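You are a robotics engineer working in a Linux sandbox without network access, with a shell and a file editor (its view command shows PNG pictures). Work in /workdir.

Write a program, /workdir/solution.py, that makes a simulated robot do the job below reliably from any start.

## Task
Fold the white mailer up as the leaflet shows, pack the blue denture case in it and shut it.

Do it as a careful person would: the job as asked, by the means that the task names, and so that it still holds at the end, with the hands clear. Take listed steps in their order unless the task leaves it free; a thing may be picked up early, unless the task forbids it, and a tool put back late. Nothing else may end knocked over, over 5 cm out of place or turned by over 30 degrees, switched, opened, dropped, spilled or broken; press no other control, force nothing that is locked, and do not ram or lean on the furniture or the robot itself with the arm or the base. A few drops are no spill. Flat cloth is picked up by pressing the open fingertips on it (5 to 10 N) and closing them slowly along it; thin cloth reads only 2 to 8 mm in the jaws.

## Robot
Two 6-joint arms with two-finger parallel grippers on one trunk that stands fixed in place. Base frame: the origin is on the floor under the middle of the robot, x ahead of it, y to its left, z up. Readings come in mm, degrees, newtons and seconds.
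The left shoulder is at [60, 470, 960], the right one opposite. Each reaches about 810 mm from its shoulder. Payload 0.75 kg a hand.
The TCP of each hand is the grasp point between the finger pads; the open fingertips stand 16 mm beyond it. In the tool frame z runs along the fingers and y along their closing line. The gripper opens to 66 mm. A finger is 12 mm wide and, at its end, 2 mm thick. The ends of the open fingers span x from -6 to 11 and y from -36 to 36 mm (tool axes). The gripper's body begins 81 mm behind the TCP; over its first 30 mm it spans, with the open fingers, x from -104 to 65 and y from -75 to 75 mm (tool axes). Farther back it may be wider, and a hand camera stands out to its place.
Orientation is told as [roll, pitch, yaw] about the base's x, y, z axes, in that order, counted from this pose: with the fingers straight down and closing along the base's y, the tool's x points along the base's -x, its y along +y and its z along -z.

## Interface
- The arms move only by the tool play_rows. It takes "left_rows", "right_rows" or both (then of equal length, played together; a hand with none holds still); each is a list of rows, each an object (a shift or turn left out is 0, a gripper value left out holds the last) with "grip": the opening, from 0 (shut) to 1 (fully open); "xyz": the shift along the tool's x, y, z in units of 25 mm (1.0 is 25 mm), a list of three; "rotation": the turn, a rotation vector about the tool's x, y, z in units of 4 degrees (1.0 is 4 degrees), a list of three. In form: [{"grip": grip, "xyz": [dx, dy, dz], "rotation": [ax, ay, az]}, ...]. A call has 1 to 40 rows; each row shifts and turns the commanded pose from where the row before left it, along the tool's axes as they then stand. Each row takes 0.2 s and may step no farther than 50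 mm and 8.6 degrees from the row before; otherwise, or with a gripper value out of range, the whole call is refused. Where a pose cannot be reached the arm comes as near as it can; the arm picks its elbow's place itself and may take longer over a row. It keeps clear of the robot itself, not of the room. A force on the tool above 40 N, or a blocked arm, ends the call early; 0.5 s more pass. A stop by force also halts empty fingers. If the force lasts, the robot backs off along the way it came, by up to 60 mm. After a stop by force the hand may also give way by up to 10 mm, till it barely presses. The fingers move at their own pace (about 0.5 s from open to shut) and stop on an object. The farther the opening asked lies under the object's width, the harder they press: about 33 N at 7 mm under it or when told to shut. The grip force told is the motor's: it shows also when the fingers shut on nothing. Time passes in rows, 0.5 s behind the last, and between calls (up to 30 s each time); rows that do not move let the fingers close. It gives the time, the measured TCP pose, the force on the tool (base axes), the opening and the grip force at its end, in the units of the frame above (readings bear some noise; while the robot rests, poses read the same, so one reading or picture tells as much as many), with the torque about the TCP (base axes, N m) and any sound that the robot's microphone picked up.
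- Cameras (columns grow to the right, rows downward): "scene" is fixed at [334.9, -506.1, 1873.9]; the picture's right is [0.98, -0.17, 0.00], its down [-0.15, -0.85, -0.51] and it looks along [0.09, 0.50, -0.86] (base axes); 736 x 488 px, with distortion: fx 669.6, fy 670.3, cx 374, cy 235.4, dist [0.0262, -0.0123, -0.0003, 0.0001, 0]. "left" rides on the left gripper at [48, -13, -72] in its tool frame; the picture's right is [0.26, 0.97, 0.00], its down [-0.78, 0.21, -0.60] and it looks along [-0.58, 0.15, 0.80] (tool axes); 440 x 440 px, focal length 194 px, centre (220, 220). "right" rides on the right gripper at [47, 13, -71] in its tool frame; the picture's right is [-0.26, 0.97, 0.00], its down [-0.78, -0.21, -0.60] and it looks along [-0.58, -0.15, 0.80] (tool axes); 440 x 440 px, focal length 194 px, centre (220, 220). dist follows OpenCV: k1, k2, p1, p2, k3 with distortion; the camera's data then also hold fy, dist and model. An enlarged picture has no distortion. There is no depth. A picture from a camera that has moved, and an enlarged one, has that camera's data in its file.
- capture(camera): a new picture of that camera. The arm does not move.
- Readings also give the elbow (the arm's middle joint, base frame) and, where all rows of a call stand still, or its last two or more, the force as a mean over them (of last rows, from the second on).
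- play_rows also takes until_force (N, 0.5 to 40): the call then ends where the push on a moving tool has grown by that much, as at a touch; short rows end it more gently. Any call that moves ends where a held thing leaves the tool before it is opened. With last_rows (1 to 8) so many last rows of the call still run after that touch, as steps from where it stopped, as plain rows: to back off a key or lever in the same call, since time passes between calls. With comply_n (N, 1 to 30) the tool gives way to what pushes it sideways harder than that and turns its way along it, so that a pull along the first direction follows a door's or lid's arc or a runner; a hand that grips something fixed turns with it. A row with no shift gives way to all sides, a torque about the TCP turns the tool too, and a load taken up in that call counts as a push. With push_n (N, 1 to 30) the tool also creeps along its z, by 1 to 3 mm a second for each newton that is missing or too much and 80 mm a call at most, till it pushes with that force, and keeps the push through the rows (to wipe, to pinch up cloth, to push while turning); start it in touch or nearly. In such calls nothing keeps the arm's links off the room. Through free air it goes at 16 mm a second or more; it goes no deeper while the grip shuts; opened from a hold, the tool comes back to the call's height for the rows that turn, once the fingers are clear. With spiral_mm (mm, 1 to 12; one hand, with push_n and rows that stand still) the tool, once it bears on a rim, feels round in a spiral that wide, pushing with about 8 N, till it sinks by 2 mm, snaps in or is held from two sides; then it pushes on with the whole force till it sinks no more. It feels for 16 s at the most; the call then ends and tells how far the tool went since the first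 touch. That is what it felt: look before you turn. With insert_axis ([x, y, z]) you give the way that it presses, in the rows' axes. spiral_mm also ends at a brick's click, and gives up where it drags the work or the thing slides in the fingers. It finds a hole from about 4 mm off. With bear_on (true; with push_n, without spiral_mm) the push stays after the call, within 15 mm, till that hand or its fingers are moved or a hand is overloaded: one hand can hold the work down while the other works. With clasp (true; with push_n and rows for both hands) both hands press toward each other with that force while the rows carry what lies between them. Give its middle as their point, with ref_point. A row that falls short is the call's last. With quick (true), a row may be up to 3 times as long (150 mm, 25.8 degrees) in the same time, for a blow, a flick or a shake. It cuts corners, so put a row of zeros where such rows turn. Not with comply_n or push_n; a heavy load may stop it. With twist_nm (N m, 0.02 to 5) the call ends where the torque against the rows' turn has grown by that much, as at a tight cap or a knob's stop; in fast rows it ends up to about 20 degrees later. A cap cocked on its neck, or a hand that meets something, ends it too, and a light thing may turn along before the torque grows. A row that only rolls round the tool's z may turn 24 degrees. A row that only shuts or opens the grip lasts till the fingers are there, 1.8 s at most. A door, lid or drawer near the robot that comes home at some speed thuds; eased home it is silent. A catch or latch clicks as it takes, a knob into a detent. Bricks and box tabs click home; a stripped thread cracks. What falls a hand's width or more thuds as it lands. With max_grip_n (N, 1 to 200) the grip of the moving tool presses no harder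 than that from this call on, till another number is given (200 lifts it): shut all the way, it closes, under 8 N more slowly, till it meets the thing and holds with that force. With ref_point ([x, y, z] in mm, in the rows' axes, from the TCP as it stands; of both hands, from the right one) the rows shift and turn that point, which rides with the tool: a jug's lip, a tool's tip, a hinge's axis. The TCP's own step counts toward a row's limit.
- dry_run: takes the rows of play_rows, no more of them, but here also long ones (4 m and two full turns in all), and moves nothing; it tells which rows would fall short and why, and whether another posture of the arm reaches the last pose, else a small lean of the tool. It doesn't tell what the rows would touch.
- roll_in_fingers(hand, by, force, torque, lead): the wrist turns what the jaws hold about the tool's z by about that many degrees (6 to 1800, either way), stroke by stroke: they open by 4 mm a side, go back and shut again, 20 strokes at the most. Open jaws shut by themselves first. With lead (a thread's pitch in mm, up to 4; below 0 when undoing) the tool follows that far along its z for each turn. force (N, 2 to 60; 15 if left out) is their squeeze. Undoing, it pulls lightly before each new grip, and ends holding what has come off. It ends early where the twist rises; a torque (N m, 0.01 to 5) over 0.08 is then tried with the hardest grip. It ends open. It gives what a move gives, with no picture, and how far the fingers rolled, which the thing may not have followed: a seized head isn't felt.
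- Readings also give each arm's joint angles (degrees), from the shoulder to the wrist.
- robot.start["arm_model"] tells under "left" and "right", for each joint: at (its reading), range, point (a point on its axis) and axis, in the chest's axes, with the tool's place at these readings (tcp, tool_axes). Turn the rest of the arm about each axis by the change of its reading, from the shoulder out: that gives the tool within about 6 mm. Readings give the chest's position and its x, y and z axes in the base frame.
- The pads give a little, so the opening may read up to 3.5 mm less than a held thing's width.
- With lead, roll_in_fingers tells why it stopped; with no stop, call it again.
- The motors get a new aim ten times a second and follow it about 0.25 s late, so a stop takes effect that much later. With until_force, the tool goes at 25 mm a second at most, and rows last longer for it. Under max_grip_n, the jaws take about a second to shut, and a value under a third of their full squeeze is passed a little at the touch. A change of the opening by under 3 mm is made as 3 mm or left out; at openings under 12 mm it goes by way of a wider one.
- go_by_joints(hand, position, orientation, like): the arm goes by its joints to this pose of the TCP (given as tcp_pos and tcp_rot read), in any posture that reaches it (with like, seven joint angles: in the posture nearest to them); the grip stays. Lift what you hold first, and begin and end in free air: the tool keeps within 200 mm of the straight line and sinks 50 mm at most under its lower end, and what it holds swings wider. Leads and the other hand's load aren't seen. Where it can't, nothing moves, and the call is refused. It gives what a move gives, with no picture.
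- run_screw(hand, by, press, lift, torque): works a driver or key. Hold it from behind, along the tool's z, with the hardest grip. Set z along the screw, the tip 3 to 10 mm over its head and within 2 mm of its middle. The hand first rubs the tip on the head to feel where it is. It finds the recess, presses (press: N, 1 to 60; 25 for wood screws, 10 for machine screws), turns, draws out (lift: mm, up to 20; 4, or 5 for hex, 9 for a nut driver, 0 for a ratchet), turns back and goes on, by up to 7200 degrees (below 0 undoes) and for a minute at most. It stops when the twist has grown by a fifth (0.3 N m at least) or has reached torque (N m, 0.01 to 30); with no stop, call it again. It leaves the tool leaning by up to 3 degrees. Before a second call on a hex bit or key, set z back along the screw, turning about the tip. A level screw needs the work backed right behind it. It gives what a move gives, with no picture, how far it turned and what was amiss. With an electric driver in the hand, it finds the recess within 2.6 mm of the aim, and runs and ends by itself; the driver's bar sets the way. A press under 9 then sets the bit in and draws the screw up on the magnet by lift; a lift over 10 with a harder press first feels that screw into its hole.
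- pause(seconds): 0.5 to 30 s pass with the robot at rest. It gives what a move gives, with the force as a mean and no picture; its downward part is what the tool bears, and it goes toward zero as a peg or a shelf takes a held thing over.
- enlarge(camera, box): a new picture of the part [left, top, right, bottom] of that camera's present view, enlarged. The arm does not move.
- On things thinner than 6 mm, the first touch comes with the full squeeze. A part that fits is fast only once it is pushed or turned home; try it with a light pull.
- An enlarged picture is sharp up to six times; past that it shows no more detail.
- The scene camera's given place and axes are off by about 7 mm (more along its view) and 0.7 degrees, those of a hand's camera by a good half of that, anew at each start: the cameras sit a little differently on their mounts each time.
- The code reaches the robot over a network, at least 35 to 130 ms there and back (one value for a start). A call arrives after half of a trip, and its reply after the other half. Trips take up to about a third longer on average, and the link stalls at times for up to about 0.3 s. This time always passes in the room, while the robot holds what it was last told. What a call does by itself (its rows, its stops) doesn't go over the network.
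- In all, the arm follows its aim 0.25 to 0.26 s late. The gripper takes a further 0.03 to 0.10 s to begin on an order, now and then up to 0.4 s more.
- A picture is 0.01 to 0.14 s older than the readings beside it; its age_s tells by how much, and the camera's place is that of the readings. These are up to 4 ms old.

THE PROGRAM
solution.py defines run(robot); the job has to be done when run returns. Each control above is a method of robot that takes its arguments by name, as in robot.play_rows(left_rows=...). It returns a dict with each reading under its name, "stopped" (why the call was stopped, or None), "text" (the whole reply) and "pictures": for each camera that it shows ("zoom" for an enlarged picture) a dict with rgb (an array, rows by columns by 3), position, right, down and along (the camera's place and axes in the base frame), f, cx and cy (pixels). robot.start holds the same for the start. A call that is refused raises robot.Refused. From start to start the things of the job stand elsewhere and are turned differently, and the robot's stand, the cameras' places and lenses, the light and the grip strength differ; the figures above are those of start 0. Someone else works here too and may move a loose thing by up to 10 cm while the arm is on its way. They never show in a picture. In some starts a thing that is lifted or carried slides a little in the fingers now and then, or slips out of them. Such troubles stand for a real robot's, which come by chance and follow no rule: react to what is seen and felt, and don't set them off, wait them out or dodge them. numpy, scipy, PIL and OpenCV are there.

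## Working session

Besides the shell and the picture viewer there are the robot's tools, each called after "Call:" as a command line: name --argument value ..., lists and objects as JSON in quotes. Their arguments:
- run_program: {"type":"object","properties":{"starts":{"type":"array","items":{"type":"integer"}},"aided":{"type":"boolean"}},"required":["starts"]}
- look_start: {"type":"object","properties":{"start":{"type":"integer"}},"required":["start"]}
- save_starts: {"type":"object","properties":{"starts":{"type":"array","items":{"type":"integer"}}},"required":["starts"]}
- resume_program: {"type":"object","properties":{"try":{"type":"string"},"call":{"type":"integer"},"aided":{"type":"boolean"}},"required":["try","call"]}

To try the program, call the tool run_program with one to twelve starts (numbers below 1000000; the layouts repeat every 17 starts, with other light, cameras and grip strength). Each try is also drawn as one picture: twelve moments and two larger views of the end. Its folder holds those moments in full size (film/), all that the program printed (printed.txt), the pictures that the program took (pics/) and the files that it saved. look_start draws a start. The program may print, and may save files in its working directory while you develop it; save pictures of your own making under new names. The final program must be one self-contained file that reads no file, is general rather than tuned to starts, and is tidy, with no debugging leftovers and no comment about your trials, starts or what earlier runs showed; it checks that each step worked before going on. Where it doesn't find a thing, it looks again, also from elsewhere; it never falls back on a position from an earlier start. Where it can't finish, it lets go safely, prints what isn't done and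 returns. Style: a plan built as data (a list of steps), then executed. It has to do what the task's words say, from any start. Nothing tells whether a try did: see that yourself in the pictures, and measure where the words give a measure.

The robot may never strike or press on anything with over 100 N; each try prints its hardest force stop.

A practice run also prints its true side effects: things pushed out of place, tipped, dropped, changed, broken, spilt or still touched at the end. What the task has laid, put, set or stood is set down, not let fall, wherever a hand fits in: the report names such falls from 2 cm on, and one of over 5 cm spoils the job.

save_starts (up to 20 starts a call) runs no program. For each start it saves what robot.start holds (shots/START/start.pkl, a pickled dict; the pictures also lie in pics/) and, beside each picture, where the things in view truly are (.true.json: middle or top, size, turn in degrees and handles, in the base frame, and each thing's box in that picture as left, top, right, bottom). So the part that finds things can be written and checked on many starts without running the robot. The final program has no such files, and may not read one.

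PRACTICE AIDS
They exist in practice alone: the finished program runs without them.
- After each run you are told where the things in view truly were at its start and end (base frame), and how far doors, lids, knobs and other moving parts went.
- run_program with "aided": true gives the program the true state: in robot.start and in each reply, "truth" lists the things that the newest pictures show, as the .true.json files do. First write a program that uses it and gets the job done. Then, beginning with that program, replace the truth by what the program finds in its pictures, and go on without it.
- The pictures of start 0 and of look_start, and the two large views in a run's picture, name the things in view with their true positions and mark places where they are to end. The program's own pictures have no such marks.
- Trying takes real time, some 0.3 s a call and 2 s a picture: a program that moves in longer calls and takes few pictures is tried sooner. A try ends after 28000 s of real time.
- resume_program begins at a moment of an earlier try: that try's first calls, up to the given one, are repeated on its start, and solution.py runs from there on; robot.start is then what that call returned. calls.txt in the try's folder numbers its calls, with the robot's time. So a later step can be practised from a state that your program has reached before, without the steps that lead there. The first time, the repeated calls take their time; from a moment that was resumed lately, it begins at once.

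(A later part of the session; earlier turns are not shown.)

```bash
cd /workdir; cat src/h_steps.py
```

```text
# ---------------------------------------------------------------- sliding things into place

def dragging(tools, force):
    """Way points that press down and lean against the friction of what is slid along."""
    return [Way(b, force * (0.3 * unit(b[:3, 3] - a[:3, 3] + 1e-6) - UP), pace=99.0) for a, b in zip(tools, tools[1:])]


def slide_blank(bench, goal):
    """One stroke of both hands toward a goal."""
    start = bench.box
    end, hands = bench.room.blank_stroke(start, bench.room.blank_route(start, goal)[1])
    poses = between(start, end, int(max(1, np.max(np.divide(gap(start, end), (10, 3))))))
    tools = {hand: [touching(place(at, (*spot, CARD)), axes) for at in poses] for hand, (spot, axes) in hands.items()}
    for hand in HANDS:
        bench.press(hand, tools[hand][0], 6)
    bench.rig.follow_together({hand: dragging(tools[hand], 6) for hand in HANDS}, 3, 3)
    bench.box = end
    for hand in HANDS:
        bench.unpress(hand)


def confirm_case(bench, hand):
    case = bench.case
    if not bench.see_case(bench.eyes.hand_view(hand)):
        raise Failure("the case is not where it was")
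    turned = wrap(2 * (bearing(bench.case[:, 0]) - bearing(case[:, 0]))) / 2
    bench.case = level(*bench.case[:3, 3], bearing(case[:, 0]) + turned)
    if gap(case, bench.case)[0] > 8 or abs(turned) > 12:
        raise Failure("the case has been moved")


def slide_case(bench, goal, tall=None):
    start = bench.case
    _, (first, *_), hand = bench.room.case_stroke(start, goal, tall)
    bench.press(hand, first, 8, 38.0, lambda: confirm_case(bench, hand))
    poses = between(start, goal, int(max(2, np.max(np.divide(gap(start, goal), (8, 4))))))
    bench.rig.follow(hand, dragging([at @ inverse(start) @ first for at in poses], 8), 3)
    bench.unpress(hand)


def clear_case(bench):
    slide_case(bench, bench.room.case_parking(bench.case, bench.box), box_points(bench.box, bench.angles))


# ---------------------------------------------------------------- the front and back walls

def fold_front(bench):
    """The wall overhangs the bench's edge: one finger comes up under it and bends it well past upright."""
    bench.press("left", bench.resting((-26, 14, CARD), (-40, 34, 0)), 20)
    spot, low, high = (35, -90), (128, 53, 100), (127, 53, 104)
    ways = bench.arc("front", spot, ["front"], [Key((0,), low, 36), Key((15,), low, 36, 3), Key((140,), high, 36, 4)], -1)
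    bench.approach("right", ways[0].tool, [(30, -40, 90), (20, -35, -3), (0, 0, -6)], 36, fingertip(-1, 36))
    bench.expect({"front": 80})
    bench.rig.follow("right", ways, 3, 4)
    bench.wait(14)
    bench.rig.move("right", *bench.arc("front", spot, ["front"], [Key((140,), high, 36), Key((78,), high, 36)], -1))
    bench.withdraw("right", [(5, -20, 8), (20, -30, 80)])
    bench.unpress("left")


def raise_back(bench):
    """The blank is tipped by its front wall, so that a finger gets under the lid and lifts it."""
    bench.grip("right", bench.on_front_wall(24, bench.angles["front"], -5, 1))
    bench.look()
    spot, low, high = (-56, 152), (-24, 60, -92), (-42, 60, -30)
    ways = bench.arc("lid", spot, ["back"], [Key((7,), low, 60), Key((15,), low, 60, 0.5), Key((86,), high, 60, 1.5)], 1)
    under, out = bench.at((*spot, 5), attitude(*low), fingertip(1, 60)), -turn_z(low[0])[:, 0]
    stops = [bench.shifted(under, offset) for offset in (100 * out + (0, 0, 70), 75 * out + (0, 0, 3))]
    tips = [bench.tipped((-1, 0, 0), np.array([0.0, 251.0, 0.0]), degrees) for degrees in (0, 5, 10, 15)]
    bench.carry("right", tips[1:], 0.6)
    bench.travel("left", stops[0], 60, fingertip(1, 60))
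    bench.busy.add("left")
    bench.rig.move("left", Way(stops[1]))
    bench.rig.settle("left")
    bench.rig.move("left", Way(under, pace=12.0))
    bench.carry("right", tips[2::-1], 0.6)
    bench.ungrip("right", rest=False)
    bench.press("right", bench.resting((45, -2, CARD), (120, 23, 120)), 20)
    bench.expect({"back": 47})
    bench.bent.add("lid")
    bench.rig.follow("left", ways, 3, 4)
    bench.wait(10)
    bench.rig.move("left", *bench.arc("lid", spot, ["back"], [Key((86,), high, 60), Key((40,), part_way(low, high, 0.4), 60)], 1))
    away = bench.backward(bench.rig.arms["left"].aimed)
    bench.withdraw("left", [75 * away, 90 * away + (0, 0, 40)])
    bench.unpress("right")


def fold_back(bench):
    bench.press("right", bench.resting((165, 20, CARD), (128, 38, 0)), 22)
    spot, low, high = (-48, 158), (-41, 67, -14), (-43, 45, -18)
    first = min(bench.angles["back"] - 3, 55)
    ways = bench.arc("lid", spot, ["back"], [Key((first,), low), Key((60,), low, 0, 1.5), Key((145,), high, 0, 2)])
    away = bench.backward(ways[0].tool)
    bench.approach("left", ways[0].tool, [110 * away + (-20, 0, 60), 90 * away + (0, 8, -6), (0, 8, -6)], 0)
    bench.expect({"back": 81})
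    bench.rig.follow("left", ways, 3, 4)
    bench.wait(14)
    bench.rig.move("left", *bench.arc("lid", spot, ["back"], [Key((145,), high), Key((76,), part_way(low, high, 0.2))]))
    bench.withdraw("left", [(-20, 15, 0), (-110, 30, 70)])
    bench.unpress("right")


def front_hold(bench, hand):
    side = SIDE[hand]
    return bench.on_front_wall(30 * side, bench.angles["front"], -15 * side, side)


def carry_to(bench, goal):
    """One hand draws the mailer to a place by its front wall."""
    def spare(hand):
        tool = inverse(bench.box) @ front_hold(bench, hand)
        postures = [easy_posture(hand, at @ tool) for at in (raised(bench.box, 80), bench.box, goal)]
        return min(12.0, *(-99.0 if q is None else room(hand, q, goal[2, 3]) for q in postures))

    hand = max(("right", "left"), key=spare)
    bench.grip(hand, front_hold(bench, hand))
    bench.look()
    bench.carry(hand, [raised(at, 1.5) for at in between(bench.box, goal, 5)] + [goal])
    bench.ungrip(hand)


# ---------------------------------------------------------------- the ears and the side walls

EARS = {  # the spot pushed, three attitudes on the way, and the offsets for coming and for going
    "back": ((111, 76), ((195, 45, 28), (180, 50, 40), (172, 56, 55)), ((60, 15, 90), (30, 8, 15), (0, 4, 0)), (70, -10, 90)),
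    "front": ((109, -80), ((172, 40, 180), (180, 40, 180), (186, 40, 180)), ((30, -15, 70), (0, -4, 0)), (40, -10, 70)),
}


def fold_ear(bench, hand, wall):
    ear = f"{hand} {wall} ear"
    spot, attitudes, coming, going = EARS[wall]
    spot, (a, b, c) = sided(spot, hand), (sided_attitude(angles, hand) for angles in attitudes)
    ways = bench.arc(ear, spot, [ear], [Key((-4,), a), Key((12,), a, 0, 1), Key((85,), b, 0, 1.5), Key((152,), c, 0, 2)])
    bench.approach(hand, ways[0].tool, [sided(offset, hand) for offset in coming], 0)
    bench.expect({ear: 90, "back": bench.angles["back"]})
    bench.rig.follow(hand, ways, 2, 4)
    bench.wait(8)
    bench.rig.move(hand, *bench.arc(ear, spot, [ear], [Key((152,), c), Key((85,), b), Key((76,), b)]))
    bench.withdraw(hand, [sided((20, 0, 15), hand), sided(going, hand)])


def fold_ears(bench, hand):
    bench.grip(OTHER[hand], front_hold(bench, OTHER[hand]))
    bench.bear(OTHER[hand], 10)
    for wall in EARS:
        if not ear_in(bench, hand, wall):
            bench.look()
            fold_ear(bench, hand, wall)
    bench.ungrip(OTHER[hand])


def ear_in(bench, hand, wall):
    return bench.angles[f"{hand} {wall} ear"] > 72


def nudge_back(bench, hand):
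    """The back wall has crept outward; pushed upright again, it brings its ears down to the floor."""
    angles = sided_attitude((220, 50, 60), hand)
    ways = bench.arc(hand + " wing", sided((92, 142), hand), ["back"], [Key((58,), angles), Key((93,), angles, 0, 0.5)])
    bench.approach(hand, ways[0].tool, [sided((60, -10, 50), hand), sided((30, 0, 15), hand), (0, 0, 0)], 0)
    bench.rig.move(hand, *ways)
    bench.expect({"back": 82})
    bench.withdraw(hand, [(0, 20, 0), sided((50, 15, 20), hand)], rest=False)


ROLLING = ((182, 46, 13), (187, 36, -59), (147, 24, -118), (137, 22, -138), (121, 18, -149), (100, 15, -170))


def rolling_ways(bench, hand):
    """One finger raises the side wall and rolls it over the ears, while the other opens to straddle it."""
    a, b, c, d, e, f = (sided_attitude(angles, hand) for angles in ROLLING)
    keys = [Key((17, 6, 6), a, 0, 0.3), Key((88, 10, 8), b, 0, 0.7, -10), Key((90, 20, 10), part_way(b, c, 0.4), 0, 1.4, -14),
            Key((90, 55, 12), c, 66, 2.0, -16), Key((90, 92, 14), d, 66, 3.0, -16), Key((90, 90, 26), d, 66, 1.5, -6),
            Key((90, 90, 45), e, 62, 1.5, -2), Key((90, 90, 72), f, 38, 1.5, 2), Key((90, 88, 77), f, 36, 1.5, 10)]
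    creases = side_creases(hand)
    return bench.arc(creases[2], sided((171, -5), hand), creases, keys, -SIDE[hand])


def gathering_ways(bench, hand):
    """For a rolled wall that has sprung out: one finger pushes it upright, and the other comes down on its inner part."""
    wide, e, f = (sided_attitude(angles, hand) for angles in ((146, 32, -122), *ROLLING[4:]))
    outer = hand + " outer"
    keys = [Key((bench.angles[outer] - 9,), wide, 66, 0, 10), Key((90,), wide, 66, 1.5, 6), Key((90,), part_way(wide, e, 0.5), 50, 1),
            Key((90,), e, 46, 0.5, -8), Key((90,), f, 36, 0, -23)]
    return bench.arc(outer, sided((114, -5), hand), [outer], keys, SIDE[hand])


def get_under_side(bench, hand):
    """The mailer is tipped by its front wall, so that a finger gets under the flat side wall."""
    side, holder = SIDE[hand], OTHER[hand]
    first = rolling_ways(bench, hand)[0].tool
    stops = [bench.shifted(first, sided(offset, hand)) for offset in ((60, 5, 50), (45, 5, -2), (-3, 0, -2))]
    tips = [bench.tipped((-0.7, -side, 0), sided((-FLOOR_X, FLOOR_Y, 0), hand), degrees) for degrees in (0, 5, 10, 16)]
    bench.carry(holder, tips[1:])
    bench.travel(hand, stops[0], 0, fingertip(-side, 0))
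    bench.busy.add(hand)
    bench.rig.move(hand, Way(stops[1]), Way(stops[2], pace=15.0))
    bench.rig.settle(hand)
    bench.carry(holder, tips[2::-1])
    bench.bear(holder, 15)
    if bench.angles[hand + " outer"] < 15:
        bench.angles.update(zip(side_creases(hand), (15, 7, 6)))
    bench.look()


def pinch_side(bench, hand):
    """The fingers that straddle the rolled wall pinch it upright, which leads its tab over the floor to the slot.
    Then they rock inward, so that the inner finger draws the tab down into it."""
    rig, arm, side = bench.rig, bench.rig.arms[hand], SIDE[hand]
    tool = inverse(bench.box) @ arm.aimed

    def pinch(lean, height):
        return bench.at((74.5 * side, place(tool, TIP)[1], height), turn((0, -side, 0), lean) @ tool[:3, :3])

    for height in (14, 10):
        rig.move(hand, Way(pinch(-3, height), opening=36), Way(pinch(-3, height), opening=0), *[Way(pinch(-3, height))] * 4)
        if arm.width < 12.5:
            break
    for lean in (-3, 1, 5, 8, 10):
        if not has_clicked(bench, hand):
            rig.move(hand, *[Way(pinch(lean, height), -13 * UP)] * 2)
    last = arm.aimed
    rig.move(hand, *[Way(last, -4 * UP)] * 2, Way(last, -4 * UP, opening=30), Way(last), Way(pinch(0, height + 3)))
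    bench.withdraw(hand, [70 * bench.backward(tool)])


def has_clicked(bench, hand):
    return bench.rig.clicks > bench.clicks_before[hand]


def roll_side(bench, hand):
    holder, bench.clicks_before[hand] = OTHER[hand], bench.rig.clicks
    bench.pressed.discard(hand)
    if bench.angles["back"] < 80:
        bench.bear(holder, 10)
        nudge_back(bench, hand)
        bench.bear(holder, 0)
    if bench.angles[hand + " top"] + bench.angles[hand + " inner"] < 60:
        get_under_side(bench, hand)
        ways = rolling_ways(bench, hand)
    else:
        bench.bear(holder, 15)
        bench.look()
        ways = gathering_ways(bench, hand)
        away = bench.backward(ways[0].tool)
        bench.approach(hand, ways[0].tool, [90 * away, 5 * away], 66, fingertip(SIDE[hand], 66))
    bench.expect({**dict(zip(side_creases(hand), LOCKED)), "back": 89})
    bench.rig.follow(hand, ways, 3, 3)
    pinch_side(bench, hand)
    bench.look()


def fold_side(bench, hand):
    side, holder = SIDE[hand], OTHER[hand]
    bench.grip(holder, bench.on_front_wall(-40 * side, bench.angles["front"], 21 * side, -side, 35))
    bench.angles["front"] = 89
    bench.rig.move(holder, Way(bench.on_front_wall(-40 * side, 89, 21 * side, -side, 35)))
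    if not is_locked(bench.angles, hand):
        roll_side(bench, hand)
    if is_locked(bench.angles, hand):
        press_top(bench, hand)
        leave_top(bench, hand)
    bench.ungrip(holder)


def press_top(bench, hand):
    """Lay the shut fingers across a side wall's top and press on it, harder and harder until its tab has clicked home."""
    rig, side, axes = bench.rig, SIDE[hand], attitude(*sided_attitude((172, 50, 0), hand))
    edges = (finger_edges(0, 0, np.arange(0, 40, 0.5)) - TIP) @ axes.T + (62 * side, -16, 0)
    top = bench.at((62 * side, -16, 56.3 - edges[np.abs(side * edges[:, 0] - 75) < 5, 2].min()), axes)
    bench.approach(hand, top, [sided((20, 0, 50), hand), (0, 0, 8)], 0)
    push = bench.box[:3, :3] @ (-0.2 * side, 0, -1)
    extra = rig.lean(hand, top, 17 * push)
    for force in (21, 25, 29):
        if not has_clicked(bench, hand):
            rig.move(hand, *[Way(top, force * push + extra)] * 3)
    bench.pressed.add(hand)


def leave_top(bench, hand):
    bench.withdraw(hand, [(0, 0, 0), (0, 0, 10), sided((30, 0, 50), hand)])


# ---------------------------------------------------------------- the tuck, the case and the wings

def on_tuck(bench, lid, tuck):
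    frame, sway = bench.frame("tuck", lid=lid, tuck=tuck), np.radians(60)
    axes = aim(frame[:3, :3] @ (-np.sin(sway), -np.cos(sway), 0), -frame[:3, 2])
    return Way(bench.at(place(frame, (42, TUCK_Y + 23, CARD / 2)), axes), pace=12.0)


def fold_tuck(bench):
    press_top(bench, "right")
    leave_top(bench, "right")
    bench.look()
    press_top(bench, "left")
    bench.look()
    start = bench.angles["lid"], bench.angles["tuck"]
    bench.grip("right", on_tuck(bench, *start).tool, 40, 30)
    bench.expect({"tuck": 66})
    bench.angles["lid"] = -10
    bench.rig.follow("right", [on_tuck(bench, *part_way(start, (-29, 120), t)) for t in np.linspace(0, 1, 15)], 3, 4)
    bench.wait(8)
    bench.rig.move("right", *(on_tuck(bench, *part_way((-29, 120), (-14, 68), t)) for t in np.linspace(0, 1, 7)))
    bench.ungrip("right", 30, 60)
    leave_top(bench, "left")


def grip_on_case(lean, height):
    """The tool's pose in the case's frame, with the fingers on its long sides and their tips at a height."""
    axes = attitude(90, lean, 180)
    return pose(axes, height * UP - axes @ TIP)


CASE_GRIP = grip_on_case(25, 13)
CASE_MIDDLE = np.array([0.0, 3.5])
INTO_BOX = ((110, -90, 72), (0, -70, 70), (0, -18, 60), (0, -5, 30))


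def case_grip(bench, case, tall):
    """The right hand's pose for taking the case just as it is to set it down; None if it cannot."""
    over = bench.shifted(bench.box @ level(0, 3, CARD, 0) @ CASE_GRIP, INTO_BOX[0])
    options = []
    for flip in (0, 180):
        pick = slid(case, (0, 0, flip)) @ CASE_GRIP
        low, high, end = (easy_posture("right", tool) for tool in (pick, raised(pick, 100), over))
        if low is not None and high is not None and end is not None and np.abs(low - high).max() < 60:
            postures = [low, *np.linspace(high, end, 9)]
            least = min(min(room("right", q, bench.room.height + 20), hand_gap(forward("right", q), tall) - 12) for q in postures)
            options += [(0.1 * abs(high[5] - end[5]) - 5 * min(least, 12), pick)] * bool(least > 2)
    return min(options, key=lambda o: o[0])[1] if options else None


def fetch_case(bench):
    """Slide the case to the nearest place from which it can be packed."""
    room_, tall = bench.room, box_points(bench.box, bench.angles)
    free = np.minimum(room_.free, clearance(room_.chart, blank_cover(room_.chart, [bench.box], ["floor", "back"])))
    places = sorted(((effort + 6 * room_.crowding(free, [bench.case, at], CASE_RING, 10), at)
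                     for at, spare, effort in room_.case_places(bench.case, free)
                     if spare > 15 and np.linalg.norm((at[:3, 3] - SHOULDER["right"])[:2]) < 665), key=lambda p: p[0])
    for _, at in places:
        if (all(case_grip(bench, slid(at, error), tall) is not None
                for error in ((0, 0, 0), (6, 6, 6), (-6, -6, -6), (6, -6, 6), (-6, 6, -6)))
                and room_.case_stroke(bench.case, at, tall)[0] > 2):
            return slide_case(bench, at, tall)
    raise Failure("the case cannot be brought within reach")


def pack_case(bench):
    rig, case = bench.rig, bench.case
    pick = case_grip(bench, case, box_points(bench.box, bench.angles))
    if pick is None:
        return fetch_case(bench)
    bench.travel("right", raised(pick, 100), 66)
    confirm_case(bench, "right")
    pick = bench.case @ inverse(case) @ pick
    bench.busy.add("right")
    rig.move("right", Way(raised(pick, 30)))
    rig.settle("right")
    rig.move("right", Way(pick, pace=10.0))
    rig.move("right", Way(pick, opening=0), *[Way(pick)] * 5, max_grip_n=15)
    bench.taken_from = pick
    check_hold(bench)
    rig.move("right", Way(raised(pick, 72)))
    check_hold(bench)
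    bench.travel("right", bench.shifted(bench.box @ level(0, 3, CARD, 0) @ CASE_GRIP, INTO_BOX[0]))
    bench.look()
    check_hold(bench)
    put = bench.box @ level(0, 3, CARD, 0) @ CASE_GRIP
    rig.move("right", *(Way(bench.shifted(put, offset)) for offset in INTO_BOX[1:]))
    set_case_down(bench, put)
    bench.withdraw("right", [(0, -12, 45), (0, -60, 70)])


def check_hold(bench, hand="right"):
    if abs(bench.rig.arms[hand].width - CASE_WIDTH) > 6:
        bench.taken_from = None
        raise Failure("the case is not in the fingers")


def set_case_down(bench, tool):
    bench.rig.settle("right")
    bench.rig.move("right", Way(raised(tool, 1), pace=8.0), Way(tool))
    bench.taken_from = None
    bench.rig.move("right", Way(tool, opening=66), Way(tool), Way(tool), max_grip_n=200)


def put_case_back(bench):
    tool = bench.rig.arms["right"].aimed
    bench.rig.move("right", Way(raised(tool, max(0.0, bench.box[2, 3] + 110 - tool[2, 3]))))
    bench.travel("right", raised(bench.taken_from, 100))
    bench.rig.move("right", Way(raised(bench.taken_from, 30)))
    set_case_down(bench, bench.taken_from)


def on_case(bench, hand):
    """Two fingertips come down over the packed case; gives the pose in which they touch its top."""
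    middle = place(inverse(bench.box) @ bench.case, CASE_HEIGHT * UP)
    top = bench.resting(middle + (0, 2, 0), sided_attitude((102, 27, 180), hand), 30)
    bench.approach(hand, top, [sided((50, -75, 65), hand), sided((10, -30, 50), hand), (0, 0, 8)], 30)
    return top


def leave_case(bench, hand):
    bench.withdraw(hand, [(0, 0, 0), (0, 0, 10), sided((10, -30, 40), hand), sided((50, -75, 55), hand)])


def centre_case(bench, spot):
    top = on_case(bench, "left")
    bench.rig.lean("left", top, -8 * UP)
    bench.rig.follow("left", dragging(between(top, bench.shifted(top, (*(CASE_MIDDLE - spot), 0)), 6), 8))
    leave_case(bench, "left")


def turning_grip(bench, angle, spot, rise=0.0, tilt=None):
    """The left hand's pose round the case when that is turned so far from lying across the box.
    The farther it is turned, the more the hand has to tilt away from the lid."""
    tilt = 7 * np.sin(np.radians(angle)) ** 6 if tilt is None else tilt
    case = pose(turn((1, 0, 0), tilt) @ turn_z(angle), (*spot, CARD + 26 * np.sin(np.radians(tilt)) + rise))
    return bench.box @ case @ grip_on_case(12, 18)


def turn_case(bench):
    """The case goes in across the box, for want of room. Here it is turned to lie along it, clear of the tuck."""
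    rig, case = bench.rig, inverse(bench.box) @ bench.case
    spot, angle = case[:2, 3], wrap(2 * bearing(case[:, 0])) / 2
    if abs(spot[0]) > 16 or abs(angle) > 78:
        return centre_case(bench, spot)
    first, last = (max(angle, -33), 96) if angle > -53 else (min(angle, -73), -92)
    bench.approach("left", turning_grip(bench, first, spot - (0, 8), 10, 20), [(-20, -70, 55), (0, -27, 20), (0, 0, 0)], 0)
    over, take = turning_grip(bench, first, spot, 15), turning_grip(bench, first, spot)
    rig.move("left", Way(over, pace=8.0), Way(over, opening=66), Way(over), Way(over))
    rig.settle("left")
    rig.move("left", Way(take, pace=8.0))
    rig.move("left", Way(take, opening=0), *[Way(take)] * 5, max_grip_n=15)
    check_hold(bench, "left")
    rig.follow("left", [Way(turning_grip(bench, first + share * (last - first), part_way(spot, (0, 9), min(1, 2 * share)), 2))
                        for share in np.linspace(0, 1, 13)], 4, 1)
    down, up = turning_grip(bench, last, (0, 8.5), -0.5), turning_grip(bench, last, (0, 4), 14, 9)
    rig.move("left", Way(down), Way(down))
    rig.move("left", Way(down, opening=63), Way(down), Way(down), max_grip_n=200)
    rig.move("left", Way(turning_grip(bench, last, (0, 7.5), 7, 8), pace=5.0), Way(up, pace=5.0), Way(up), Way(up, opening=0),
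             Way(up), Way(turning_grip(bench, last, (0, -3), 10, 20)))
    bench.withdraw("left", [(0, -27, 20), (-20, -70, 55)])


def fold_wing(bench, hand):
    locate_case(bench)
    bench.rig.lean(OTHER[hand], on_case(bench, OTHER[hand]), -20 * UP)
    bench.look()
    wing, spot = hand + " wing", sided((102, 152), hand)
    a, b, c = (sided_attitude(angles, hand) for angles in ((185, 50, 47), (172, 50, 21), (163, 52, 35)))
    keys = [Key((-6, bench.angles["lid"]), a), Key((15, 0), a, 0, 1.5), Key((50, 2), part_way(a, b, 0.5), 0, 2),
            Key((90, -4), b, 0, 2), Key((146, -18), c, 0, 1.5)]
    ways = bench.arc(wing, spot, [wing, "lid"], keys)
    bench.approach(hand, ways[0].tool, [sided((70, 10, 40), hand), sided((40, 8, 15), hand), (0, 5, 0)], 0)
    bench.expect({wing: 86, "lid": -7})
    bench.rig.follow(hand, ways)
    bench.wait(8)
    bench.rig.move(hand, *bench.arc(wing, spot, [wing, "lid"], [Key((146, -18), c), Key((90, -14), b), Key((76, -14), b)]))
    bench.withdraw(hand, [sided((20, 0, 15), hand), sided((70, -10, 50), hand)])
    leave_case(bench, OTHER[hand])


# ---------------------------------------------------------------- shutting the lid

def cupping(lean):
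    """The left hand's attitude over the lid: swayed to the left, and leaning toward the back."""
    axes = turn((1, 0, 0), lean) @ attitude(0, 20, 0)
    heading, tilt = bearing(axes[:, 2]), np.degrees(np.arccos(-axes[2, 2]))
    return heading, tilt, bearing((attitude(heading, tilt, 0).T @ axes)[:, 0])


def cup(bench, x, key):
    """The front fingertip lies on the tuck and the rear one just off the lid; gives the way point and the lean."""
    (lid, tuck), (radius, clear) = key.angles, key.attitude
    frame = bench.frame("lid", lid=lid)
    front = place(bench.frame("tuck", lid=lid, tuck=tuck), (x, TUCK_Y + radius, 0))
    across = -clear - place(inverse(frame), front)[2]
    chord = across * frame[:3, 2] - np.sqrt(max(key.opening ** 2 - across ** 2, 0)) * frame[:3, 1]
    lean = max(4, np.degrees(np.arctan2(chord[2], chord[1]))) if lid > 5 else 5
    tool = bench.at(front + (0, 0, 2), attitude(*cupping(lean)), fingertip(-1, key.opening))
    return Way(tool, -key.force * bench.box[:3, :3] @ frame[:3, 1], 12.0, key.opening), lean


def hold_side(bench):
    axes = attitude(180, 37, 180)
    ends = (finger_edges(0, 30, np.zeros(1)) - TIP) @ axes.T
    top = bench.at((80, -22, 55) - ends[ends[:, 2] < ends[:, 2].min() + 0.01].mean(0), axes)
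    bench.approach("right", top, [(50, -10, 40), (0, 0, 8)], 30)
    bench.rig.lean("right", top, bench.box[:3, :3] @ (-4, 0, -15))


CUPPING = (((0, 76), (30, 5)), ((12, 110), (30, 5)), ((30, 117), (30, 4)), ((45, 119), (30, 2)), ((62, 118), (29, 1)),
           ((69, 112), (25, 0)), ((77, 100), (17, -1)))


def shut_lid(bench):
    """The open fingers cup the tuck and lead it in behind the front wall; then one presses the lid down."""
    hold_side(bench)
    bench.look()
    rig, x, lid, tuck = bench.rig, -12, bench.angles["lid"], bench.angles["tuck"]
    keys = [Key((lid, tuck - 8), (30, 5), 36)] + [Key((max(angles[0], lid + 4), max(angles[1], tuck)), spots, 36, 2)
                                                 for angles, spots in CUPPING]
    ways, leans = zip(*(cup(bench, x, key) for key in between_keys(keys)))
    bench.approach("left", ways[0].tool, [(0, -30, 30), (0, 0, 5)], 36, fingertip(-1, 36))
    bench.expect({"lid": 90, "tuck": 90})
    rig.follow("left", ways)
    spot = x, place(inverse(bench.box @ bench.frame("lid", lid=77)) @ ways[-1].tool, fingertip(1, 36))[1]
    rig.arms["left"].point = fingertip(1, 66)
    keys = [Key((angle,), cupping(leans[-1] - less), opening, 2)
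            for angle, less, opening in ((78, 0, 36), (78, 3, 46), (78, 6, 56), (79, 8, 66))] + [Key((91,), cupping(6), 66, 4)]
    ways = [bench.touch("lid", spot, {"lid": key.angles[0]}, key, 1) for key in between_keys(keys, 4)]
    rig.follow("left", ways, 2, 8)
    for force in (10, 18):
        rig.move("left", *[Way(ways[-1].tool, -force * UP)] * 3)
    bench.withdraw("left", [(0, 0, 0), (0, 0, 8), (0, 0, 38), (0, -30, 118)])
    bench.withdraw("right", [(0, 0, 0), (3, 0, 10), (50, -10, 40)])
```

```bash
cd /workdir; cat src/c_arm.py src/f_room.py
```

```text
# ---------------------------------------------------------------- moving the arms

SAG = np.array([0.0, 0.15, 0.15, 1.0, 0.6, 0.0])  # degrees per N m of the arm's own weight
STIFFNESS = np.radians([43.0, 265.0, 227.0, 10.0, 37.0, 10.0])  # N m per degree
STICTION = np.array([0.21, 0.15, 0.3, 0.13, 0.1, 0.28])  # degrees
STICTION_PER_LOAD = np.array([0.0, 0.068, 0.0, 0.0, 0.0, 0.0])
ROW_MM, ROW_DEGREES, MOST_ROWS = 48.0, 8.3, 40
NO_PUSH, NO_AID = np.zeros(3), np.zeros(6)


class Failure(Exception):
    """A step could not be done."""


@dataclass
class Way:
    """A pose on a hand's way, the force that its fingertip is to exert there and the pace of getting there."""
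    tool: np.ndarray
    push: np.ndarray = field(default_factory=lambda: NO_PUSH)
    pace: float = 25.0
    opening: float = None
    aid: np.ndarray = field(default_factory=lambda: NO_AID)


class Arm:
    """One arm: its readings, its commanded pose, and how its soft joints lag behind their command."""

    def __init__(self, hand, reply):
        self.hand = hand
        self.side = -1 if hand == "left" else 1
        self.offsets = np.zeros(6)
        self.read(reply)
        self.goal = self.joints
        self.command = forward(hand, self.reading)
        self.trim = np.zeros(6)
        self.sense = np.zeros(6)
        self.load = NO_AID
        self.point = TIP
        self.opening = 66.0
        self.home = np.array([25.0 * self.side, -22.0, 112.0, 0.0, 75.0, 0.0])

    def read(self, reply):
        a, s = reply[self.hand + "_joint angles"], self.side
        coarse = np.array([s * a[0], a[1], a[3], s * a[4], a[5], s * a[6]])
        fine = nearest_posture(self.hand, read_pose(reply, self.hand), coarse)
        self.reading = (coarse + fine) / 2 if fine is not None and np.abs(fine - coarse).max() < 0.2 else coarse
        self.width = reply[self.hand + "_grip_width"]
        self.force = np.array(reply[self.hand + "_contact_force"])

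    @property
    def joints(self):
        return self.reading + self.offsets

    @property
    def tool(self):
        return forward(self.hand, self.joints)

    @property
    def aimed(self):
        return forward(self.hand, self.goal)

    def correct(self, offsets):
        """Take up a better knowledge of how the joints stand against their readings."""
        self.goal, self.offsets = self.goal + offsets - self.offsets, offsets

    def told_joints(self, q):
        s = self.side
        return [float(v) for v in (s * q[0], q[1], 0.0, q[2], s * q[3], q[4], s * q[5])]

    def order(self, q, load=NO_AID):
        """The joint command under which the arm rests at q, with its joints wound up by a load."""
        weight = gravity_torques(self.hand, q)
        lag = SAG * weight - self.sense * (STICTION + STICTION_PER_LOAD * np.abs(weight))
        return np.clip(q - self.offsets - lag + load, JOINT_LOW + 0.3, JOINT_HIGH - 0.3)

    def levers(self, q):
        """How the working point moves with each joint, in metres for a radian."""
        tool, points, axes = chain(self.hand, q)
        return np.cross(axes, place(tool, self.point) - points) / 1000.0

    def stiffness(self):
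        """Newtons for each millimetre that the working point is pushed aside."""
        levers = self.levers(self.goal)
        return np.linalg.inv(1000.0 * levers.T @ (levers * np.radians(1.0) / STIFFNESS[:, None]))

    def miss(self):
        return place(self.aimed, self.point) - place(self.tool, self.point)

    def trace(self, ways):
        """Joint postures, loads and openings along a way, one for each row."""
        out, q, tool, load = [], self.goal, self.aimed, self.load
        for way in ways:
            far, turned = gap(tool, way.tool)
            count = int(max(1, np.ceil(far / way.pace - 0.01), np.ceil(turned / 6.0)))
            for k in range(1, count + 1):
                q = nearest_posture(self.hand, within_reach(self.hand, blend(tool, way.tool, k / count), self.point), q)
                if q is None or (q < JOINT_LOW).any() or (q > JOINT_HIGH).any():
                    raise Failure(f"the {self.hand} arm cannot follow its way")
                wanted = self.levers(q) @ way.push / STIFFNESS + way.aid
                out.append((q, load + (wanted - load) * k / count, way.opening))
            tool, load = way.tool, wanted
        return out

    def sweep(self, q, opening=None, lift=0.0):
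        """A trace straight through joint space, raised where the fingers would dip, and arched by some lift."""
        start, end = self.aimed, forward(self.hand, q)
        far, turned = gap(start, end)
        self.trim = np.zeros(6)
        count = int(max(1, np.ceil((far + 2 * lift) / 36.0), np.ceil(turned / 7.0), np.ceil(np.abs(q - self.goal).max() / 7.0)))
        out = []
        for share in np.arange(1, count + 1) / count:
            between = self.goal + (q - self.goal) * share
            tip = place(forward(self.hand, between), TIP)
            dip = (1 - share) * place(start, TIP)[2] + share * place(end, TIP)[2] - tip[2]
            rise = max(dip, 0.0) + lift * max(np.sin(np.pi * share), 0.0) ** 0.7
            between[1] -= np.degrees(rise / np.linalg.norm((tip - SHOULDER[self.hand])[:2]))
            out.append((between, NO_AID, opening))
        return out

    def rows(self, trace):
        """Rows that take the arm along a trace; the arm's state is moved on to its end."""
        rows = []
        for q, load, opening in trace:
            self.sense = np.where(np.abs(q - self.goal) > 0.04, np.sign(q - self.goal), self.sense)
            self.goal, self.load = q, load
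            start, end = self.command, forward(self.hand, self.order(q, load))
            end = pose(from_rotation_vector(self.trim[3:]) @ end[:3, :3], end[:3, 3] + self.trim[:3])
            far, turned = gap(start, end)
            count = int(max(1, np.ceil(far / ROW_MM), np.ceil(turned / ROW_DEGREES)))
            for k in range(1, count + 1):
                target = blend(start, end, k / count)
                step = inverse(self.command) @ target
                rows.append({"xyz": [float(v) for v in step[:3, 3] / 25.0],
                             "rotation": [float(v) for v in rotation_vector(step[:3, :3]) / 4.0]})
                self.command = target
            if opening is not None:
                self.opening = opening
                rows[-count]["grip"] = float(np.clip(opening / 66.0, 0.0, 1.0))
        return rows


class Rig:
    """Both arms."""

    def __init__(self, robot):
        self.robot = robot
        self.arms = {hand: Arm(hand, robot.start) for hand in HANDS}
        self.calls = self.clicks = 0

    def take(self, reply):
        self.calls += 1
        self.clicks += "click" in reply["text"]
        for arm in self.arms.values():
            arm.read(reply)
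        return reply

    def play(self, traces, **options):
        rows = {hand: self.arms[hand].rows(trace) for hand, trace in traces.items()}
        length = max(len(r) for r in rows.values())
        for first in range(0, length, MOST_ROWS):
            part = {hand + "_rows": (r + [{"xyz": [0, 0, 0]}] * (length - len(r)))[first:first + MOST_ROWS]
                    for hand, r in rows.items()}
            reply = self.take(self.robot.play_rows(**part, **options))
            if reply["stopped"] or "out of reach" in reply["text"]:
                for hand in traces:
                    arm = self.arms[hand]
                    arm.command, arm.goal, arm.load = forward(hand, arm.reading), arm.joints, NO_AID
                raise Failure("an arm was stopped on its way")

    def move(self, hand, *ways, **options):
        self.play({hand: self.arms[hand].trace(ways)}, **options)

    def sweep(self, hand, q, opening=None):
        self.play({hand: self.arms[hand].sweep(q, opening)})

    def follow(self, hand, ways, every=2, most=5.0):
        self.follow_together({hand: ways}, every, most)

    def follow_together(self, ways, every=2, most=5.0):
        """Go along ways against a resistance, helping each joint that lags with up to the most force."""
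        aids, count = dict.fromkeys(ways, NO_AID), len(next(iter(ways.values())))
        for first in [*range(0, count, every), count - 1]:
            self.play({hand: self.arms[hand].trace([replace(way, aid=aids[hand]) for way in ways[hand][first:first + every]])
                       for hand in ways})
            for hand in ways:
                arm = self.arms[hand]
                bound = most * np.maximum(np.linalg.norm(arm.levers(arm.goal), axis=1), 0.03) / STIFFNESS
                aids[hand] = np.clip(aids[hand] + 0.7 * (arm.goal - arm.joints), -bound, bound)

    def lean(self, hand, tool, force):
        """Come into touch and bear on, without sliding aside; gives the force that keeps it from sliding."""
        arm, extra = self.arms[hand], NO_PUSH
        self.move(hand, Way(tool, pace=4.0), Way(tool, 0.3 * force))
        level = np.array([1.0, 1.0, 0.0])
        first = arm.miss()
        for share in (0.65, 1.0, 1.0, 1.0):
            self.move(hand, Way(tool, share * force + extra), Way(tool, share * force + extra))
            slid = (arm.miss() - first) * level
            if share == 1.0 and np.linalg.norm(slid) < 1.5:
                break
            extra = limited(extra + 0.7 * level * (arm.stiffness() @ slid), 4.0)
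        return extra

    def settle(self, hand):
        """In free air, trim the command until the fingertip is where it is meant to be."""
        arm = self.arms[hand]
        for within in (0.8, 1.5, 2.2, 3.5):
            if np.linalg.norm(arm.miss()) < within:
                break
            miss = arm.goal - arm.joints
            off = np.abs(miss) > 0.06
            short, aimed = forward(hand, arm.goal - miss * off), arm.aimed
            arm.trim = arm.trim + np.r_[aimed[:3, 3] - short[:3, 3], rotation_vector(aimed[:3, :3] @ short[:3, :3].T)]
            arm.sense = np.where(off, np.sign(miss), arm.sense)
            self.play({hand: [(arm.goal, arm.load, None)]})

    def jump(self, hand, q):
        """Go by joints, through free air."""
        arm = self.arms[hand]
        arm.trim, arm.sense = np.zeros(6), np.sign(q - arm.joints)
        order = arm.order(q)
        target = forward(hand, order)
        self.take(self.robot.go_by_joints(hand=hand, position=[float(v) for v in target[:3, 3]],
                                          orientation=[float(v) for v in told_angles(target)],
                                          like=arm.told_joints(order)))
        arm.command, arm.goal, arm.load = target, q, NO_AID


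# ---------------------------------------------------------------- making room on the bench

EDGE_INSET = 70.0  # the floor's middle lies this far in when the front wall overhangs the edge
WORK_INSET, WORK_YAW = 84.0, -80.0
CASE_RING = CASE_HULL[24:48:2] * (1, 1, 0)
BLANK_RING = RIM[::6]
DRAG_SPOTS = [(0, -20), (0, 80), (0, 175), (0, 228)] + [(s * x, y) for s in (-1, 1)
                                                        for x, y in ((105, 10), (165, 0), (45, 140), (88, 160), (98, 75))]


def between(a, b, count=8):
    return [blend(a, b, k / count) for k in range(count + 1)]


def touching(point, axes, opening=0.0):
    """The tool pose in which the lowest edge of the fingertips rests on a level surface at a point."""
    low = ((finger_edges(0, opening, np.zeros(1)) - TIP) @ axes.T)[:, 2].min()
    return pose(axes, point - low * UP - axes @ TIP)


def best_pressing(hand, spots, turns, floor, tall=None, leans=(22, 34, 45, 53)):
    """The roomiest way for a hand to press along a row of spots while it turns with them: the room, and the tools."""
    best, radial = (-np.inf, None), bearing(spots[len(spots) // 2] - SHOULDER[hand]) - np.mean(turns)
    for lean in leans:
        for swing in (0, -25, 25, -50, 50):
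            tools = [touching(spot, attitude(radial + swing + turned, lean, 0)) for spot, turned in zip(spots, turns)]
            postures = [easy_posture(hand, tool) for tool in tools]
            if all(q is not None for q in postures):
                least = min(room(hand, q, floor) for q in postures)
                if tall is not None:
                    least = min(least, min(hand_gap(tool, tall) for tool in tools) - 8)
                best = max(best, (min(least, 14) - 0.02 * (abs(swing) + lean), tools), key=lambda b: b[0])
        if best[0] > 11:
            break
    return best


class Room:
    """Where the bench ends and what else stands on it, and from that where the work is to be done."""

    def __init__(self, scene, edge, blank, case):
        self.edge, self.height = edge, edge[2, 3]
        self.chart = chart = Chart(scene, self.height, 4.0)
        own = blank_cover(chart, [blank]).astype(np.uint8)
        shaded = np.vstack([CASE_HULL, CASE_HULL * (1.5, 1.35, 0)])
        cv2.fillConvexPoly(own, cv2.convexHull(chart.indices(
            scene.on_plane(scene.pixels(place(case, shaded)), self.height))), 1)
        steep = np.linalg.norm(cv2.GaussianBlur(chart.slope, (0, 0), 0.8), axis=2) > 0.05
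        things = steep & (clearance(chart, own > 0) > 9) & (self.inset(chart.points) > 15) & (chart.cells[..., 0] > 270)
        self.free = clearance(chart, things & (clearance(chart, ~chart.seen) > 9))
        self.known = np.minimum(self.free, clearance(chart, ~chart.seen))
        self.overhang = max((edge @ level(along, EDGE_INSET, 0, 0) for along in np.arange(-900.0, 900.0, 5.0)),
                            key=lambda at: min(self.gap(self.free, at, BLANK_RING), 22) - 0.3 * abs(at[0, 3] - 370))
        self.work = level(*MIDDLE, self.height, WORK_YAW)
        self.work[:3, 3] += edge[:3, 1] * max(0.0, WORK_INSET - self.inset(self.work[:3, 3]))

    def inset(self, points):
        return place(inverse(self.edge), points)[..., 1]

    def gap(self, distances, at, ring):
        return self.chart.at(distances, place(at, ring)).min()

    def crowding(self, distances, route, ring, wanted):
        """How much a thing that is slid along a route comes nearer to others than is wanted."""
        poses = [at for a, b in zip(route, route[1:]) for at in between(a, b)[1:]]
        return np.mean([max(0.0, wanted - self.gap(distances, at, ring)) ** 2 for at in poses])

    def route(self, distances, start, goal, ring, wanted):
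        """Poses by which a thing is slid to a goal, round what is in its way."""
        chance, half = np.random.default_rng(0), blend(start, goal, 0.5)
        routes = [[start, goal]]
        if self.crowding(distances, routes[0], ring, wanted) > 4:
            routes += [[start, slid(half, chance.normal(0, (60, 60, 2 + gap(start, goal)[1] / 3))), goal] for _ in range(150)]

        def cost(route):
            length = sum(np.dot(gap(a, b), (1, 2)) for a, b in zip(route, route[1:]))
            off_bench = max(0.0, 60 - min(self.inset(at[:3, 3]) for at in route))
            return length + 8 * self.crowding(distances, route, ring, wanted) + 20 * off_bench

        return min(routes, key=cost)

    def blank_route(self, blank, goal):
        return self.route(self.free, blank, goal, BLANK_RING, 14)

    def work_zone(self, blank):
        """Distances from all that the blank and the fingers will sweep over."""
        route = self.blank_route(blank, self.overhang)
        swept = blank_cover(self.chart, [at for a, b in zip(route, route[1:]) for at in between(a, b)])
        flat = [name for name in PANELS if name.endswith(("floor", "outer", "top", "inner"))]
        swept |= blank_cover(self.chart, between(self.overhang, self.work) + [slid(self.work, (90, 0, 0))], flat)
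        return clearance(self.chart, swept)

    def case_stroke(self, start, goal, tall=None, hands=HANDS):
        """The hand that best slides the case from one pose to another: the room, the hand and its tools."""
        poses = between(start, goal, 2)
        spots = [at[:3, 3] + CASE_HEIGHT * UP for at in poses]
        turns = [wrap(bearing(at[:, 0]) - bearing(start[:, 0])) for at in poses]
        return max(((*best_pressing(hand, spots, turns, self.height + CASE_HEIGHT + 3, tall, (22, 34, 45)), hand)
                    for hand in hands), key=lambda option: option[0])

    def case_places(self, case, distances, turns=(0, -15, 15, -30, 30)):
        """Poses near by where the case would stand free, each with its room and the effort of getting there."""
        near = (distances > 28) & (self.inset(self.chart.points) > 45) & (self.chart.cells[..., 0] > 300)
        for point in self.chart.points[::2, ::2][near[::2, ::2]]:
            far = np.linalg.norm(point - case[:3, 3])
            for turned in (t for t in turns if abs(t) < 0.3 * far + 1 and far < 330):
                at = pose(case[:3, :3] @ turn_z(turned), point)
                yield at, self.gap(distances, at, CASE_RING), far + abs(turned)

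    def case_parking(self, case, blank):
        """Where to slide the case so that it is out of the way and can be fetched later."""
        zone = self.work_zone(blank)
        now = np.minimum(self.free, clearance(self.chart, blank_cover(self.chart, [blank])))
        box = box_points(self.work, {"front": 85, "back": 85})
        places = sorted(((effort + 9 * max(0.0, 20 - spare), at) for at, spare, effort in
                         self.case_places(case, np.minimum(zone, self.known)) if spare > 6), key=lambda p: p[0])
        options = []
        for cost, at in places[:400:2]:
            cost += 4 * self.crowding(now, [case, at], CASE_RING, 10)
            if not options or cost < min(options, key=lambda o: o[0])[0]:
                least = min(self.case_stroke(case, at)[0], self.case_stroke(at, at, box, ("right",))[0])
                options += [(cost + 25 * max(0.0, 6 - least), at)] * bool(least > 0)
        if not options:
            raise Failure("there is no free place for the case")
        return min(options, key=lambda o: o[0])[1]

    def blank_stroke(self, blank, goal):
        """A stroke of both hands that takes the blank toward a goal: its end, and each hand's spot and tools."""
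        for share in (1.0, 0.7, 0.5, 0.33, 0.2):
            poses = between(blank, blend(blank, goal, share), 4)
            tracks = {spot: np.array([place(at, (*spot, CARD)) for at in poses]) for spot in DRAG_SPOTS}
            tracks = {spot: track for spot, track in tracks.items() if self.inset(track).min() > 25}
            ways = {hand: {spot: best_pressing(hand, track, np.zeros(5), self.height + 15) for spot, track in tracks.items()}
                    for hand in HANDS}
            pairs = [(min(ways["left"][a][0], ways["right"][b][0], ((tracks[a] - tracks[b])[:, 1].min() - 110) / 4)
                      + 0.01 * np.linalg.norm(np.subtract(a, b)), a, b) for a in tracks for b in tracks]
            if pairs and max(pairs)[0] > 6:
                spots = dict(zip(HANDS, max(pairs)[1:]))
                return poses[-1], {hand: (spot, ways[hand][spot][1][0][:3, :3]) for hand, spot in spots.items()}
        raise Failure("the hands cannot reach the blank")
```

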